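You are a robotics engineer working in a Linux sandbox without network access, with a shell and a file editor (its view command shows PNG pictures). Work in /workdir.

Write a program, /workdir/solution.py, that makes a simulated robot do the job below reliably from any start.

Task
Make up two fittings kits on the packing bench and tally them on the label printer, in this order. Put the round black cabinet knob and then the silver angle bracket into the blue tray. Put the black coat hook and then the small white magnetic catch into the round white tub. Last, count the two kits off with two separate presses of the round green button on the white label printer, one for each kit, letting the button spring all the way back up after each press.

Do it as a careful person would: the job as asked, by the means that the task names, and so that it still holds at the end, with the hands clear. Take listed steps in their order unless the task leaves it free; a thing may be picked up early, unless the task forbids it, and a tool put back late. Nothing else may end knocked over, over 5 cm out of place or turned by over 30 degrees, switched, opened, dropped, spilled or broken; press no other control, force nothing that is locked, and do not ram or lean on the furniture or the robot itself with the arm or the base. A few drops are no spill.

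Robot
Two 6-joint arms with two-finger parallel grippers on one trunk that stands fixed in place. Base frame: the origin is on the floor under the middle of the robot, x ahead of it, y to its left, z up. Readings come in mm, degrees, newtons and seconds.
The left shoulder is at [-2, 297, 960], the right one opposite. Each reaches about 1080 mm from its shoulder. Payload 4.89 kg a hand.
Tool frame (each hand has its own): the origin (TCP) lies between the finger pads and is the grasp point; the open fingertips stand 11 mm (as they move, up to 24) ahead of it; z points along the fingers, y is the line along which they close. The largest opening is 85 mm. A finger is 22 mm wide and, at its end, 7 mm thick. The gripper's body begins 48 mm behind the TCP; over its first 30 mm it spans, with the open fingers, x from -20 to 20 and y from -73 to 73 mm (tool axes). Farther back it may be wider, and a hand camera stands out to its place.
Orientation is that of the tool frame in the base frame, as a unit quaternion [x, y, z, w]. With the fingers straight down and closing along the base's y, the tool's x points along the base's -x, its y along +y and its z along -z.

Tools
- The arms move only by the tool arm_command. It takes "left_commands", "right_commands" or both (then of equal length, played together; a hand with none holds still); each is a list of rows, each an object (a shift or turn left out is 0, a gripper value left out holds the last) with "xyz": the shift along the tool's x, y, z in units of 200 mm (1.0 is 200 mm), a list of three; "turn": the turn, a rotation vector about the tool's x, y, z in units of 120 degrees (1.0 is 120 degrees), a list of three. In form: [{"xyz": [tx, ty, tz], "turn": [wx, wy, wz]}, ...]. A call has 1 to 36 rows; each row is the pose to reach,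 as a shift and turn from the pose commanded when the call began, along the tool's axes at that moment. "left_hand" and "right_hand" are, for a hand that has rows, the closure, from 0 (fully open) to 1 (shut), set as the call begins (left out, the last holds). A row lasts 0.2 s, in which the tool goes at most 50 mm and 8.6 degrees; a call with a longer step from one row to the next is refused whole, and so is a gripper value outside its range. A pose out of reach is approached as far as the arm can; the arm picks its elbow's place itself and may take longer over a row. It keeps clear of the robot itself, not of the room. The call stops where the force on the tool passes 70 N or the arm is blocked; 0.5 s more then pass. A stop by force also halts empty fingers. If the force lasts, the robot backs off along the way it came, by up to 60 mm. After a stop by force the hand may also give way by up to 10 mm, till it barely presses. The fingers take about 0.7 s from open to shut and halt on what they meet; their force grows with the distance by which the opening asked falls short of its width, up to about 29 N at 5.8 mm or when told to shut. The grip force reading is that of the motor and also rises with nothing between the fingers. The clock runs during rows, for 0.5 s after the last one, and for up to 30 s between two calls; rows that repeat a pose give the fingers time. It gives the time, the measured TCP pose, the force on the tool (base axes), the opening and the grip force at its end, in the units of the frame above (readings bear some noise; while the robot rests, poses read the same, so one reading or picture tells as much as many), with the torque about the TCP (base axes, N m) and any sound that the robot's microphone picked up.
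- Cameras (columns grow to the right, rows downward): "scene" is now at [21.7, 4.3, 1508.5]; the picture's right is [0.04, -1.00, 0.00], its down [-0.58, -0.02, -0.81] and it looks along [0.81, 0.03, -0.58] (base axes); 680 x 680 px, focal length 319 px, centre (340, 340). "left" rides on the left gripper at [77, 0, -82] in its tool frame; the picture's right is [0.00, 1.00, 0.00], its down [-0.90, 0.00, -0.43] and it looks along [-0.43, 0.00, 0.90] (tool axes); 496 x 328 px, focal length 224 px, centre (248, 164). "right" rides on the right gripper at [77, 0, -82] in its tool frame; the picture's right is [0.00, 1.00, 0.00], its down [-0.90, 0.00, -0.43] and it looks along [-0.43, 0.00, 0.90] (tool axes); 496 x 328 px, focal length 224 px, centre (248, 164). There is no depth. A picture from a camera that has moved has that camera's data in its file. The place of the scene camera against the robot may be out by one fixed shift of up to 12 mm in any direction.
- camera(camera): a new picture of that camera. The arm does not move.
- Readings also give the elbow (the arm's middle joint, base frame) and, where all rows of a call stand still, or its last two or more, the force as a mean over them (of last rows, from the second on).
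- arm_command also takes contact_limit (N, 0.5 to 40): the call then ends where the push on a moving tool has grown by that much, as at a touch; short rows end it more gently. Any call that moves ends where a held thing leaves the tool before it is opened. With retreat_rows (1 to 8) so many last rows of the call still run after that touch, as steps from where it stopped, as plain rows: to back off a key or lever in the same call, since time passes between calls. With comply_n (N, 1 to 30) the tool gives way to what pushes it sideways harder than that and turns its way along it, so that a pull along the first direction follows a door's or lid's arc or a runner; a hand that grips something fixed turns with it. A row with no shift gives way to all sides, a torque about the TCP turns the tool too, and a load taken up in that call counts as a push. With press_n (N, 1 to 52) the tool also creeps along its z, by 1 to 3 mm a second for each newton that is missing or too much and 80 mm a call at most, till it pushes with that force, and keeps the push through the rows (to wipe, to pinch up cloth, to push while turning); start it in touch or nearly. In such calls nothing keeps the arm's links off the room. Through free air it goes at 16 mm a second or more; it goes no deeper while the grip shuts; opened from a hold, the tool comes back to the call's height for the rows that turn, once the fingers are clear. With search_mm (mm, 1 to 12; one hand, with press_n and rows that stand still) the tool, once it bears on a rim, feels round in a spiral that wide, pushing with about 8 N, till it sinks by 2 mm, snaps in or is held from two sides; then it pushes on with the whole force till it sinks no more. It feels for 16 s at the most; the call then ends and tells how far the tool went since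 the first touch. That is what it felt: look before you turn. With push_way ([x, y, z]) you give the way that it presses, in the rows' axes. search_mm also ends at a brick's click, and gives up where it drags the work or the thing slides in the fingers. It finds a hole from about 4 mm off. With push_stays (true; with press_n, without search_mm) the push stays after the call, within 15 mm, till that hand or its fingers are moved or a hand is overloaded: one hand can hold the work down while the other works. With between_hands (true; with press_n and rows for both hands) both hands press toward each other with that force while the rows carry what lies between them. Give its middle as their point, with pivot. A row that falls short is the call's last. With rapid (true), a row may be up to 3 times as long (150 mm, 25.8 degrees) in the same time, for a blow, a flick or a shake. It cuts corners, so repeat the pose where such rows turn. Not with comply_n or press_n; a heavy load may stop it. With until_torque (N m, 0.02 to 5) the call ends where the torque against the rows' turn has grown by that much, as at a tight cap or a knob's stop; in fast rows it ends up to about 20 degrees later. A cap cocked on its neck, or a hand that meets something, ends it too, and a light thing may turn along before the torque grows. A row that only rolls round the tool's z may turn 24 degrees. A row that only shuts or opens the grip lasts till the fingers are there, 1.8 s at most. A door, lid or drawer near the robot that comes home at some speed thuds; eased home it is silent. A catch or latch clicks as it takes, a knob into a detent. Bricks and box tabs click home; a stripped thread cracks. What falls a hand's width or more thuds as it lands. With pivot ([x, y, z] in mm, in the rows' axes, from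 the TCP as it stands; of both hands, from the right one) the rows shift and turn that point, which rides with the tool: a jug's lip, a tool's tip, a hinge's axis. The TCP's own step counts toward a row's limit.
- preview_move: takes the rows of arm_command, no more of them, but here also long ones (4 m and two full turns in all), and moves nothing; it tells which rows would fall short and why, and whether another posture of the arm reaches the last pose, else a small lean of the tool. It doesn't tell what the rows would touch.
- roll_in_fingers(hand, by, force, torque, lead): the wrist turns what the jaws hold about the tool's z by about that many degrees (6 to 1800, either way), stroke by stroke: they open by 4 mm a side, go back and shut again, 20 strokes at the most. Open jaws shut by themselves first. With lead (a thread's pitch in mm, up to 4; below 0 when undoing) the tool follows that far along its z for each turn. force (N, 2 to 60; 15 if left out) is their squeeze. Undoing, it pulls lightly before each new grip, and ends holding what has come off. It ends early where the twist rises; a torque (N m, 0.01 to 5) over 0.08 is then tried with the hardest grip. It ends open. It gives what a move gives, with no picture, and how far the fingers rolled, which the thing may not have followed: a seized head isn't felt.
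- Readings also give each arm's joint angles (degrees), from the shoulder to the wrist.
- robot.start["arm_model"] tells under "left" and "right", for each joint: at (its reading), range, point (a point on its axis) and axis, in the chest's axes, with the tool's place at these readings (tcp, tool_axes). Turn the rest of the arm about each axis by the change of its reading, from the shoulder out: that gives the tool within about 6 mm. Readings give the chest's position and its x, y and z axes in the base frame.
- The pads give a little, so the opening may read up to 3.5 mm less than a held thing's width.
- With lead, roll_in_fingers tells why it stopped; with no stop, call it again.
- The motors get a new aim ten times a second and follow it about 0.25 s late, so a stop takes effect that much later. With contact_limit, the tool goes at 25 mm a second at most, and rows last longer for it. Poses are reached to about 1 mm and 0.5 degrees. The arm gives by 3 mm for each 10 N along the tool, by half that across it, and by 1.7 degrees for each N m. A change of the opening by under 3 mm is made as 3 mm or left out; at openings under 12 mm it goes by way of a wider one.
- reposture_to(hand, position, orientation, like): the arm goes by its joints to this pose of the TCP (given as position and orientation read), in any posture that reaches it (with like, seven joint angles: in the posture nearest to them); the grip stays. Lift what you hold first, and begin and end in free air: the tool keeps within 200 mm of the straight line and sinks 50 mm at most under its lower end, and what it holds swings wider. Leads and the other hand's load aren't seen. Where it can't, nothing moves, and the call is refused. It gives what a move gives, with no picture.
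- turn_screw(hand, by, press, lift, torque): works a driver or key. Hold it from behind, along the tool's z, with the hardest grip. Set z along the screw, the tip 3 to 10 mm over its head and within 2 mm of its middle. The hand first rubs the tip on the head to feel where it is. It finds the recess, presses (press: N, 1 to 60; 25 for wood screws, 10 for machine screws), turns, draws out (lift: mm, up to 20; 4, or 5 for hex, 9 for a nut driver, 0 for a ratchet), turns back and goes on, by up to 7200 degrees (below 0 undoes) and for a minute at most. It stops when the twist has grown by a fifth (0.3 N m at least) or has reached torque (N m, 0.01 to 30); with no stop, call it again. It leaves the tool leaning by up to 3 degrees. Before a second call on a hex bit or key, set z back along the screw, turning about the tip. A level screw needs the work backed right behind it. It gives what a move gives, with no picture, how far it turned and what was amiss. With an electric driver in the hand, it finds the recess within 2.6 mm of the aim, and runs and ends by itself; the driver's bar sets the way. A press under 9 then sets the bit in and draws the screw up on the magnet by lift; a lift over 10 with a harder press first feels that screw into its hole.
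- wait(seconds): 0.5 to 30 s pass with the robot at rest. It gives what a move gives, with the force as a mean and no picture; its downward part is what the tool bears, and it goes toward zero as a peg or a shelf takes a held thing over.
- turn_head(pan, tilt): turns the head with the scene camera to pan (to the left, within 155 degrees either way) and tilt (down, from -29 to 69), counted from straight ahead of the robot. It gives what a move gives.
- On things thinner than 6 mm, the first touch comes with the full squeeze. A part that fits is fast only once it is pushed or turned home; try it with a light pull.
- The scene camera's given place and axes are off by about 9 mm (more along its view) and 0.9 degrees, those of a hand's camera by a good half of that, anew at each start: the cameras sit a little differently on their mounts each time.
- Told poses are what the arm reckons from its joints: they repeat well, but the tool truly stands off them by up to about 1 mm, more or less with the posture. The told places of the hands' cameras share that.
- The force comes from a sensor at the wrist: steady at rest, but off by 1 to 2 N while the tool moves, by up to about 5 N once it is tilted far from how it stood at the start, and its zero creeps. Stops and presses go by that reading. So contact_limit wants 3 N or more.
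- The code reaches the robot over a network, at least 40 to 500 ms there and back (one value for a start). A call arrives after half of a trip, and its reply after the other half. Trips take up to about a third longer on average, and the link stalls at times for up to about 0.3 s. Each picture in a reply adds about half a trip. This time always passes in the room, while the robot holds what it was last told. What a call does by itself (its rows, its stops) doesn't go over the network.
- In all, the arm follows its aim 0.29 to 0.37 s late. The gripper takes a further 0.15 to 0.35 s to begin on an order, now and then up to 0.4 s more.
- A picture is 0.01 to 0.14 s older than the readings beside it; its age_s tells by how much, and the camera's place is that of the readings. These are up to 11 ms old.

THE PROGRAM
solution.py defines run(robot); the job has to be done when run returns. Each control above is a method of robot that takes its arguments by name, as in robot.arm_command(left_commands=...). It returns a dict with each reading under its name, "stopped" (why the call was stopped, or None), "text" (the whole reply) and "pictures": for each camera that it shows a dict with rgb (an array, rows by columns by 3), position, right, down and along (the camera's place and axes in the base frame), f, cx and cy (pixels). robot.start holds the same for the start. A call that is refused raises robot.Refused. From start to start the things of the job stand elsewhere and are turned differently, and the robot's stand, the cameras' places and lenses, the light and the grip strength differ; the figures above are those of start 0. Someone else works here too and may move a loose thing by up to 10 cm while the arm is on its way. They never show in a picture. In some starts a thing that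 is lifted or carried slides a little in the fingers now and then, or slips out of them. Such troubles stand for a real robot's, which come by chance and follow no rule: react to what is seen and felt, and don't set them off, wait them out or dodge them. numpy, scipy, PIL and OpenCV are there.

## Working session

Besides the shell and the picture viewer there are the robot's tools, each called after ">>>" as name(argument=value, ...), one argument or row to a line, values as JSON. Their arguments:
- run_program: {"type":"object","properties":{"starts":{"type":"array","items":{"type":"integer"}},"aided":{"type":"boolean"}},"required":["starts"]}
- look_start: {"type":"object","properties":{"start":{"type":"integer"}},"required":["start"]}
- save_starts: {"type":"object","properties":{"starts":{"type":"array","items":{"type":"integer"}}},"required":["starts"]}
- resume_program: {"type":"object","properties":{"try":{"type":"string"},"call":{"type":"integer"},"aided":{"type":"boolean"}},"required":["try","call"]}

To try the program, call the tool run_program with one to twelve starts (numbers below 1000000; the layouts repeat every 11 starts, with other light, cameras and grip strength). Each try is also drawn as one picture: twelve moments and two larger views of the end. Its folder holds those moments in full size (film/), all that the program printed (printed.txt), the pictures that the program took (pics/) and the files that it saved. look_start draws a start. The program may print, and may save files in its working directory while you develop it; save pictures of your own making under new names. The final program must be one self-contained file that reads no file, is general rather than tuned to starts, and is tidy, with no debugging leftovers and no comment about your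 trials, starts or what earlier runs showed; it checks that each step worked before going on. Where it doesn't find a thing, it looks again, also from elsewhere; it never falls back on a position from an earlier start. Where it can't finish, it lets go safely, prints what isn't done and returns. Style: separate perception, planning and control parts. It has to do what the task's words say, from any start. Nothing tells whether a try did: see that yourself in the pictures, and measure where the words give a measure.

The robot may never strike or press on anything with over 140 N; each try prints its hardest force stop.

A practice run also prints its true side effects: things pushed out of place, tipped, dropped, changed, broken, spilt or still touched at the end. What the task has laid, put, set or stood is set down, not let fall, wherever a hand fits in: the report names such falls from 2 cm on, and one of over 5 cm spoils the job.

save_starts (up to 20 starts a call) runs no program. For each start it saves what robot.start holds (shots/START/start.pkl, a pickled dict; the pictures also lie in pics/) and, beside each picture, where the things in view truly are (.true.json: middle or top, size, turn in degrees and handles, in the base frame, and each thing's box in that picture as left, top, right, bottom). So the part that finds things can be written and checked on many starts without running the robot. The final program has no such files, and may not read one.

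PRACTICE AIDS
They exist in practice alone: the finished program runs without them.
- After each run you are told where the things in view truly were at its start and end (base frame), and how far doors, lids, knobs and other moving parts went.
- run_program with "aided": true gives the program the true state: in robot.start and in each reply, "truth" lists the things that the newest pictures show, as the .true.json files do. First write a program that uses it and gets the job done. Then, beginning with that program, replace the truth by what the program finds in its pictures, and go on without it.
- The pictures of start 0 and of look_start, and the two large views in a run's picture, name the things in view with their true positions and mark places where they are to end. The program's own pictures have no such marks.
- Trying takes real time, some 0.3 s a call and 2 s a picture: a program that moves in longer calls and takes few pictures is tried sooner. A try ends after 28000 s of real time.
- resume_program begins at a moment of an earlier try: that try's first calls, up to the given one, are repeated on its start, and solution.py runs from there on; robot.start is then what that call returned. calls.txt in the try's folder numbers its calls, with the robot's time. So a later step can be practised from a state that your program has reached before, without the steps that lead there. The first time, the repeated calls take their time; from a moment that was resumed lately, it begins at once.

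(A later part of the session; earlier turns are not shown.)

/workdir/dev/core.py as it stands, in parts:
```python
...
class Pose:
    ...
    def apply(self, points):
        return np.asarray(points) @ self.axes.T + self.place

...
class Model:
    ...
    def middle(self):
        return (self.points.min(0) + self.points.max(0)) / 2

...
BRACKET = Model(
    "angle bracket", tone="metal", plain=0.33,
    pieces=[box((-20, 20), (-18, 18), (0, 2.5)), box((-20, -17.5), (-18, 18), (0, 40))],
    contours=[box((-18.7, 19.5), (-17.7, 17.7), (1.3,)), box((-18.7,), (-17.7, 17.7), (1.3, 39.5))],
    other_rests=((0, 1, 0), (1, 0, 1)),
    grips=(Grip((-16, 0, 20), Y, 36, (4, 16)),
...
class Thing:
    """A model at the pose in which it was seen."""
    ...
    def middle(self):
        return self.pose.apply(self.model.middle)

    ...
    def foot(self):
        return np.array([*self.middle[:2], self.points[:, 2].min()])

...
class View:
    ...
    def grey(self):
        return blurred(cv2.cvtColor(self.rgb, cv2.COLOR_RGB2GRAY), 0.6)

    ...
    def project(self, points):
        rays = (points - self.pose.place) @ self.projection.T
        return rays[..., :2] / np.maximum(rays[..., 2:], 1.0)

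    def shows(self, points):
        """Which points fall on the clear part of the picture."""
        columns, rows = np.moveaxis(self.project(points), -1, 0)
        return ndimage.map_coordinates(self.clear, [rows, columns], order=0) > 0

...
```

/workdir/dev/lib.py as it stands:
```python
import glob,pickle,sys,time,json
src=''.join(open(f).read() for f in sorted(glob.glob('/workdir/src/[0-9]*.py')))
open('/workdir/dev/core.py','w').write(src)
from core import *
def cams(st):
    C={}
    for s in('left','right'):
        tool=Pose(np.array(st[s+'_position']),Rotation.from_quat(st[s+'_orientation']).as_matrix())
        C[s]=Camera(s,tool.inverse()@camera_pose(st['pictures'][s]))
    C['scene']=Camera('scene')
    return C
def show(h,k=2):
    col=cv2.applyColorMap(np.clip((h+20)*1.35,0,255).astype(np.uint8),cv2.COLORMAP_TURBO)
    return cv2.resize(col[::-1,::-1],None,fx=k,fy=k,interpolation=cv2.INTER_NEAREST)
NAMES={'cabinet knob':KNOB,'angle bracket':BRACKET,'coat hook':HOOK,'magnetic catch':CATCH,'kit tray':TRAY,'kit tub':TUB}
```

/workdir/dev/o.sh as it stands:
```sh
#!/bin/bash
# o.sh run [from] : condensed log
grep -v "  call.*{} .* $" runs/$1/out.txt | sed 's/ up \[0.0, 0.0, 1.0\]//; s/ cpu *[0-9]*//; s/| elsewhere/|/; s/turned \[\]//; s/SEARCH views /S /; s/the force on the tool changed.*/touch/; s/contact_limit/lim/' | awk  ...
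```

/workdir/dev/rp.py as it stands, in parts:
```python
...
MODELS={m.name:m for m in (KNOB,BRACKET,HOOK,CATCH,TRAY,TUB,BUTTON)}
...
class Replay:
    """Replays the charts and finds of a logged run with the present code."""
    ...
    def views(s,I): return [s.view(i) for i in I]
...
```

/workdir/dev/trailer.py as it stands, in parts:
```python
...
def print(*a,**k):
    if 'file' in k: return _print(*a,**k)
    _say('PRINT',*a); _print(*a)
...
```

```bash
cd /workdir; bash dev/o.sh 007_start2 255 | head -32 | cut -c1-190
```

```text
[ 259.2]   call 88 left 4 {'left_hand': 0.0} [254.3, 672.1, 1018.8] F [-0.5, -0.1, -0.3] open 85.1 0.0  
[ 267.8] S 36 38  blue tray [276.5, 649.4, 898.6] yaw 134 score 0.94 | [(0.57, [255.0, 672.0, 899.0])] 
[ 267.8] S 36 38 fallen cabinet knob [244.0, 675.4, 900.1] yaw 0 score 0.91 | [(0.48, [285.0, 588.0, 899.0])] 
[ 267.8] PRINT Done: put the cabinet knob into the blue tray.
[ 287.4] S 39 43  angle bracket [457.5, 666.6, 901.1] yaw -147 score 0.53 | [(0.37, [349.0, 595.0, 901.0])] turned [0.43]
[ 287.4] DRAW angle bracket left cost 12.5 [454.5, 659.6, 909.0] yaw 45 lean [11.0, 11.0] shift [-23.9, -65.8, 0.0]
[ 298.5]   call 104 left 4 {'left_hand': 1.0} [470.4, 663.2, 1037.1] F [-0.7, 0.0, -0.4] open 0.0 17.5  
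[ 307.7]   call 106 left 16 {'lim': 4} [455.3, 659.8, 908.5] F [0.9, 0.1, 0.0] open 0.0 20.6  stopped in row 16 (left hand): touch
[ 312.4]   call 107 left 19 {'press_n': 6, 'push_way': [0.26, -0.0, 0.97]} [431.7, 594.7, 908.4] F [0.5, 2.3, 6.4] open 0.0 20.9  
[ 321.7]   call 110 left 4 {'left_hand': 0.0} [446.6, 598.0, 1029.7] F [-0.6, -0.1, -0.3] open 85.1 0.1  
[ 335.7] S 44 48 fallen angle bracket [433.2, 602.1, 901.1] yaw -148 score 0.65 | [(0.58, [335.0, 635.0, 903.0])] turned [0.5]
[ 335.7] PICK angle bracket left cost 3.2 [446.8, 610.6, 920.2] yaw 32 lean [0.0, 0.0] open 48 width 36
[ 348.6]   call 120 left 4 {'left_hand': 0.44} [430.4, 614.0, 1028.8] F [-0.5, 0.0, -0.1] open 48.3 0.1  
[ 353.2] STILL view 49 angle bracket False 0.63 [-2.7, -2.9, 0.0]
[ 353.2] PRINT Trying again, as the angle bracket does not show where it was.
[ 360.7]   call 124 left 4 {'left_hand': 0.0} [429.5, 614.5, 1029.2] F [-0.5, -0.1, 0.0] open 85.1 0.1  
[ 374.5] S 50 54 fallen angle bracket [433.0, 601.8, 901.1] yaw -148 score 0.65 | [(0.58, [335.0, 634.0, 903.0])] turned [0.49]
[ 374.5] PICK angle bracket left cost 3.2 [446.6, 610.3, 920.2] yaw 32 lean [0.0, 0.0] open 48 width 36
[ 387.3]   call 134 left 4 {'left_hand': 0.44} [446.1, 597.8, 1029.2] F [-1.0, -0.2, -0.4] open 48.3 0.0  
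[ 396.4]   call 136 left 15 {'lim': 5} [446.5, 610.7, 919.9] F [-0.7, 0.3, 0.2] open 48.3 0.1  
[ 398.5]   call 137 left 4 {'left_hand': 1.0} [446.7, 610.5, 920.1] F [-0.7, 0.1, 0.3] open 36.0 30.5  
[ 403.2] STILL view 55 blue tray True 0.94 [0.0, 0.2, 0.0]
[ 403.2] SETDOWN left cost 0.1 [292.1, 655.9, 924.2] yaw 32 lean [0.0, 0.0] lowest -5.0
[ 407.6]   call 141 left 15 {'lim': 4} [292.2, 656.3, 924.1] F [-0.5, -0.1, 0.5] open 36.0 30.4  stopped in row 15 (left hand): touch
[ 409.6]   call 142 left 4 {'left_hand': 0.52} [292.2, 656.2, 924.1] F [-0.4, 0.1, 0.0] open 40.8 0.0  
[ 417.5]   call 145 left 4 {'left_hand': 0.0} [298.7, 627.2, 1019.3] F [-0.7, 0.4, -0.3] open 85.1 0.0  
[ 426.1] S 56 58  blue tray [276.5, 649.6, 898.6] yaw 134 score 0.94 | [(0.57, [255.0, 672.0, 899.0])] 
[ 426.1] S 56 58 fallen angle bracket [277.8, 646.9, 905.1] yaw -148 score 0.79 | [(0.47, [287.0, 594.0, 903.0])] turned [0.73]
[ 426.1] PRINT Done: put the angle bracket into the blue tray.
[ 446.3] S 59 63  coat hook [477.6, 412.8, 903.4] yaw 151 score 0.95 | [(0.4, [471.0, 434.0, 903.0])] turned [0.84]
[ 446.3] PICK coat hook left cost 0.9 [479.6, 416.3, 935.6] yaw 61 lean [0.0, 0.0] open 30 width 10
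[ 460.0]   call 161 left 4 {'left_hand': 0.65} [474.4, 425.9, 1029.1] F [-0.6, 0.1, -0.4] open 30.1 0.1  
```

```bash
cd /workdir/dev; cat > t9.py <<'E'
from rp import *
rows={}
for run in sys.argv[1:]:
    R=Replay(run)
    for e in R.ev:
        if e[0]!='find' or not e[7]: continue
        m=MODELS[e[1]]; t=Thing(m,Pose(*e[7][:2]))
        if run=='007_start3' and m is BRACKET and t.middle[1]>100: continue
        pts=t.pose.apply(np.vstack([p.mean(0)+0.55*(p[::max(1,len(p)//8)]-p.mean(0)) for p in m.contours or m.pieces]))
        out=[]
        for v in R.views(e[2]):
            if np.linalg.norm(v.pose.place-t.middle)>360: continue
            ok=v.shows(pts)
            if ok.mean()<.7: continue
            px=v.project(pts[ok]).round().astype(int).clip(0,[495,327]); c=v.rgb[px[:,1],px[:,0]].astype(float)
            med=np.median(v.grey[v.clear>0])
            sat=100*(c.max(1)-c.min(1))/(c.max(1)+20)
            out.append((np.median(c.max(1)),np.median(c.min(1)),np.median(sat),med))
        if out: rows.setdefault((m.name,t.foot[2]>883),[]).append((run,np.array(out)))
for k,v in rows.items():
    a=np.vstack([x[1] for x in v]); q=lambda x:np.percentile(x,[1,10,50,90,99]).round(2 if x.max()<9 else 0).tolist()
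    print(k,len(a),'max',q(a[:,0]),'min',q(a[:,1]),'sat',q(a[:,2]),'med',q(a[:,3]),'rel',q(a[:,0]/a[:,3]))
E
time python t9.py 005_start0 005_start21 006_start1 006_start5 006_start6 007_start2 007_start3 007_start4
```

```text
('print button', np.True_) 42 max [121.0, 130.0, 153.0, 159.0, 171.0] min [24.0, 30.0, 36.0, 45.0, 52.0] sat [59.0, 62.0, 67.0, 70.0, 72.0] med [108.0, 119.0, 139.0, 169.0, 182.0] rel [0.84, 0.93, 1.05, 1.19, 1.25]
('blue tray', np.False_) 59 max [95.0, 102.0, 114.0, 137.0, 151.0] min [27.0, 30.0, 43.0, 65.0, 81.0] sat [39.0, 47.0, 53.0, 58.0, 60.0] med [109.0, 130.0, 149.0, 169.0, 182.0] rel [0.62, 0.66, 0.74, 1.02, 1.08]
('white tub', np.False_) 51 max [39.0, 53.0, 95.0, 173.0, 198.0] min [24.0, 41.0, 85.0, 157.0, 169.0] sat [4.0, 5.0, 14.0, 21.0, 29.0] med [108.0, 121.0, 157.0, 176.0, 189.0] rel [0.28, 0.36, 0.63, 1.1, 1.16]
('cabinet knob', np.False_) 100 max [31.0, 38.0, 57.0, 72.0, 81.0] min [26.0, 33.0, 51.0, 66.0, 76.0] sat [2.0, 3.0, 6.0, 17.0, 24.0] med [109.0, 124.0, 144.0, 169.0, 190.0] rel [0.2, 0.28, 0.4, 0.51, 0.61]
('coat hook', np.False_) 79 max [23.0, 29.0, 38.0, 53.0, 60.0] min [13.0, 22.0, 31.0, 51.0, 57.0] sat [2.0, 3.0, 11.0, 23.0, 30.0] med [110.0, 123.0, 151.0, 170.0, 182.0] rel [0.18, 0.2, 0.25, 0.35, 0.44]
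('magnetic catch', np.False_) 89 max [174.0, 187.0, 220.0, 249.0, 255.0] min [167.0, 180.0, 206.0, 236.0, 246.0] sat [2.0, 3.0, 4.0, 8.0, 10.0] med [93.0, 113.0, 131.0, 172.0, 187.0] rel [1.32, 1.4, 1.57, 1.89, 2.03]
('angle bracket', np.False_) 102 max [52.0, 90.0, 133.0, 173.0, 228.0] min [38.0, 79.0, 124.0, 167.0, 211.0] sat [1.0, 2.0, 4.0, 10.0, 19.0] med [106.0, 120.0, 140.0, 168.0, 186.0] rel [0.39, 0.61, 0.93, 1.29, 2.05]
('cabinet knob', np.True_) 18 max [32.0, 36.0, 63.0, 75.0, 81.0] min [26.0, 28.0, 56.0, 70.0, 76.0] sat [2.0, 3.0, 5.0, 9.0, 10.0] med [110.0, 136.0, 146.0, 160.0, 164.0] rel [0.2, 0.25, 0.43, 0.54, 0.62]
('angle bracket', np.True_) 15 max [122.0, 124.0, 149.0, 166.0, 169.0] min [113.0, 116.0, 135.0, 160.0, 162.0] sat [1.0, 2.0, 3.0, 7.0, 20.0] med [118.0, 132.0, 148.0, 165.0, 178.0] rel [0.75, 0.78, 0.94, 1.22, 1.36]
('coat hook', np.True_) 15 max [13.0, 16.0, 34.0, 42.0, 46.0] min [10.0, 13.0, 24.0, 28.0, 36.0] sat [3.0, 5.0, 12.0, 28.0, 28.0] med [107.0, 111.0, 153.0, 173.0, 175.0] rel [0.11, 0.12, 0.23, 0.27, 0.28]
('magnetic catch', np.True_) 12 max [78.0, 85.0, 97.0, 181.0, 191.0] min [64.0, 76.0, 90.0, 160.0, 170.0] sat [6.0, 7.0, 9.0, 12.0, 15.0] med [123.0, 139.0, 156.0, 178.0, 183.0] rel [0.48, 0.56, 0.68, 1.11, 1.23]
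real	0m10.037s
user	0m12.725s
sys	0m1.032s
```

```bash
cd /workdir; bash dev/o.sh 007_start4 100 | grep -v "_hand\|STILL" | cut -c1-170; tail -22 runs/007_start2/out.txt | cut -c1-170 | grep -v "{} .* $"
```

```text
[ 129.2] S 18 22  cabinet knob [744.4, 169.6, 895.5] yaw 0 score 0.97 | [(0.31, [705.0, 225.0, 896.0])] 
[ 129.2] PICK cabinet knob left cost 3.8 [738.4, 169.6, 926.1] yaw -0 lean [0.0, 0.0] open 52 width 32
[ 153.0]   call 54 left 14 {'lim': 5} [739.0, 169.5, 926.2] F [-0.1, -0.7, 0.2] open 52.5 0.1  
[ 159.0]   call 57 left 9 {} [699.1, 217.2, 977.4] F [-0.1, -0.5, -0.2] open 0.0 22.1  stopped in row 4 (left hand): the held thing left the tool; the commanded pose is n
[ 159.0] PRINT Trying again, as the cabinet knob slipped out of the fingers.
[ 180.7] S 24 28 fallen cabinet knob [735.1, 159.1, 894.6] yaw -97 up [-0.98, 0.0, 0.22] score 0.80 | [(0.43, [631.0, 321.0, 899.0])] 
[ 200.2] S 29 33 fallen cabinet knob [734.9, 159.1, 894.6] yaw -97 up [-0.98, 0.0, 0.22] score 0.81 | [(0.38, [691.0, 130.0, 896.0])] 
[ 200.2] PICK cabinet knob left cost 12.4 [735.5, 163.8, 915.8] yaw -7 lean [-1.0, -13.0] open 50 width 30
[ 224.3]   call 82 left 15 {'lim': 5} [735.2, 164.5, 915.3] F [-0.3, -0.2, 0.3] open 50.1 0.0  
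[ 231.2] SETDOWN left cost 0.0 [646.2, 281.0, 919.8] yaw -7 lean [-1.0, -13.0] lowest -5.0
[ 235.9]   call 87 left 16 {'lim': 4} [646.9, 281.5, 919.7] F [-0.1, -0.4, 0.4] open 30.0 30.1  stopped in row 16 (left hand): touch
[ 254.8] S 36 38  blue tray [685.7, 288.8, 898.0] yaw 5 score 0.95 | [(0.5, [668.0, 287.0, 898.0])] 
[ 254.8] S 36 38 fallen cabinet knob [652.7, 276.6, 898.6] yaw -91 up [-0.98, 0.0, 0.22] score 0.86 | [(0.52, [654.0, 258.0, 899.0])] 
[ 254.8] PRINT Done: put the cabinet knob into the blue tray.
[ 273.5] S 39 43  angle bracket [689.3, 157.6, 900.5] yaw 82 score 0.60 | [(0.43, [803.0, 110.0, 901.0])] turned [0.48]
[ 273.5] PICK angle bracket left cost 1.7 [687.0, 141.8, 919.7] yaw -98 lean [0.0, 0.0] open 56 width 36
[ 288.9]   call 110 left 15 {'lim': 5} [687.2, 142.1, 919.7] F [0.1, -0.6, -0.4] open 56.4 0.1  
[ 295.5] SETDOWN left cost 1.0 [701.4, 282.9, 923.7] yaw -98 lean [0.0, 0.0] lowest -5.0
[ 299.9]   call 115 left 15 {'lim': 4} [701.5, 282.5, 923.9] F [-0.5, -0.6, 0.9] open 36.0 30.4  stopped in row 15 (left hand): touch
[ 316.6] S 46 48  blue tray [685.7, 288.6, 898.0] yaw 5 score 0.95 | [(0.51, [668.0, 287.0, 898.0])] 
[ 316.6] S 46 48 fallen angle bracket [703.9, 297.8, 904.5] yaw 81 score 0.68 | [(0.46, [633.0, 314.0, 903.0])] turned [0.68]
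[ 316.6] PRINT Done: put the angle bracket into the blue tray.
[ 342.2] S 49 53  coat hook [607.4, -50.5, 902.9] yaw -142 score 0.94 | [(0.41, [598.0, -39.0, 903.0])] turned [0.88]
[ 342.2] PICK coat hook right cost 3.6 [602.6, -44.2, 934.7] yaw -52 lean [6.0, -8.0] open 30 width 10
[ 365.0]   call 139 right 15 {'lim': 5} [602.0, -44.4, 934.9] F [0.2, 0.5, 0.4] open 30.3 0.0  
[ 368.7]   call 141 right 3 {} [601.9, -44.7, 965.0] F [-0.3, 0.3, 0.0] open 0.0 22.2  stopped in row 3 (right hand): the held thing left the tool; the commanded pose is 
[ 368.7] PRINT Trying again, as the coat hook slipped out of the fingers.
[ 388.8] S 55 59 fallen coat hook [605.7, -49.8, 902.9] yaw -144 score 0.94 | [] turned [0.88]
[ 388.8] PICK coat hook right cost 3.6 [601.1, -43.4, 934.7] yaw -54 lean [6.0, -8.0] open 30 width 10
[ 418.4]   call 157 right 15 {'lim': 5} [601.2, -44.5, 935.0] F [-0.1, 0.3, 0.7] open 29.7 0.0  
[ 427.4] SETDOWN right cost 28.3 [739.9, -267.1, 938.7] yaw -99 lean [-2.0, -10.0] lowest -5.0
[ 431.9]   call 162 right 16 {'lim': 4} [739.5, -266.9, 939.2] F [-0.3, 0.2, -0.2] open 9.9 30.5  stopped in row 16 (right hand): touch
[ 449.4] S 62 64  white tub [730.6, -272.6, 910.5] yaw 0 score 0.91 | [(0.35, [790.0, -358.0, 911.0])] 
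[ 449.4] S 62 64 fallen coat hook [739.0, -273.0, 906.9] yaw 172 score 0.80 | [(0.5, [728.0, -246.0, 907.0])] turned [0.78]
[ 449.4] PRINT Done: put the coat hook into the white tub.
[ 476.8] S 65 69  magnetic catch [727.6, 79.6, 887.5] yaw 74 score 0.95 | [(0.29, [732.0, 192.0, 888.0])] 
[ 476.8] PICK magnetic catch right cost 0.9 [727.6, 79.6, 911.4] yaw -16 lean [0.0, 0.0] open 66 width 46
[ 501.9]   call 187 right 15 {'lim': 5} [728.1, 78.8, 911.2] F [0.0, 0.3, 0.0] open 66.0 0.1  
[ 511.3] SETDOWN right cost 17.9 [721.8, -268.6, 921.9] yaw -16 lean [-3.0, -10.0] lowest 8.1
[ 515.5]   call 192 right 13 {'lim': 4} [721.2, -268.2, 930.1] F [-0.3, 0.1, 0.6] open 45.9 30.9  
[ 534.6] S 72 74  white tub [730.3, -271.4, 910.5] yaw 0 score 0.91 | [(0.34, [791.0, -358.0, 911.0])] 
[ 534.6] S 72 74 fallen magnetic catch [710.2, -268.7, 891.5] yaw 76 score 0.89 | [(0.54, [769.0, -278.0, 943.0])] 
[ 534.6] PRINT Done: put the magnetic catch into the white tub.
[ 553.8]   call 207 left 10 {'lim': 8} [848.7, 124.6, 1020.5] F [0.1, -0.3, 6.0] open 0.0 21.0 click 
[ 555.4] PRINT Done: count kit 1 off on the printer.
[ 560.5]   call 211 left 10 {'lim': 8} [849.6, 124.7, 1020.6] F [-0.2, 2.0, 7.0] open 0.0 20.9 click 
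[ 563.5] PRINT Done: count kit 2 off on the printer.
[ 556.2 cpu  162]   call 198 left 4 {'left_hand': 0.4} [633.6, 326.6, 923.5] F [0.4, -0.6, -0.2] open 50.9 0.0  
[ 561.7 cpu  162]   call 201 left 4 {'left_hand': 0.0} [606.2, 352.6, 1019.5] F [-0.3, 0.0, -0.1] open 84.8 0.1  
[ 570.3 cpu  163] SEARCH views 76 78  white tub [628.8, 330.4, 911.1] yaw 0 up [0.0, 0.0, 1.0] score 0.93 | elsewhere [(0.34, [766.0, 337.0, 911.0])] turned []
[ 570.3 cpu  164] SEARCH views 76 78 fallen magnetic catch [641.8, 320.6, 892.1] yaw 44 up [0.0, 0.0, 1.0] score 0.91 | elsewhere [(0.56, [736.0, 346.0, 919.0])] turned [
[ 570.3 cpu  164] PRINT Done: put the magnetic catch into the white tub.
[ 575.0 cpu  164]   call 207 left 4 {'left_hand': 1.0} [650.9, 307.3, 1018.6] F [-0.2, -0.2, -0.2] open 0.0 22.7  
[ 579.2 cpu  164] STILL view 79 print button True 0.94 [0.3, 0.5, 0.0]
[ 584.4 cpu  164]   call 211 left 10 {'contact_limit': 8} [475.4, 722.8, 1021.2] F [-0.9, -0.4, 2.2] open 0.0 20.5 click stopped in row 10 (left hand): the force on the t
[ 585.9 cpu  164] PRINT Done: count kit 1 off on the printer.
[ 585.9 cpu  164] STILL view 80 print button True 0.94 [0.3, 0.3, 0.0]
[ 590.8 cpu  164]   call 215 left 10 {'contact_limit': 8} [475.8, 723.1, 1021.0] F [-0.4, -0.6, 2.7] open 0.0 21.3 click stopped in row 10 (left hand): the force on the t
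[ 592.3 cpu  164] PRINT Done: count kit 2 off on the printer.
```

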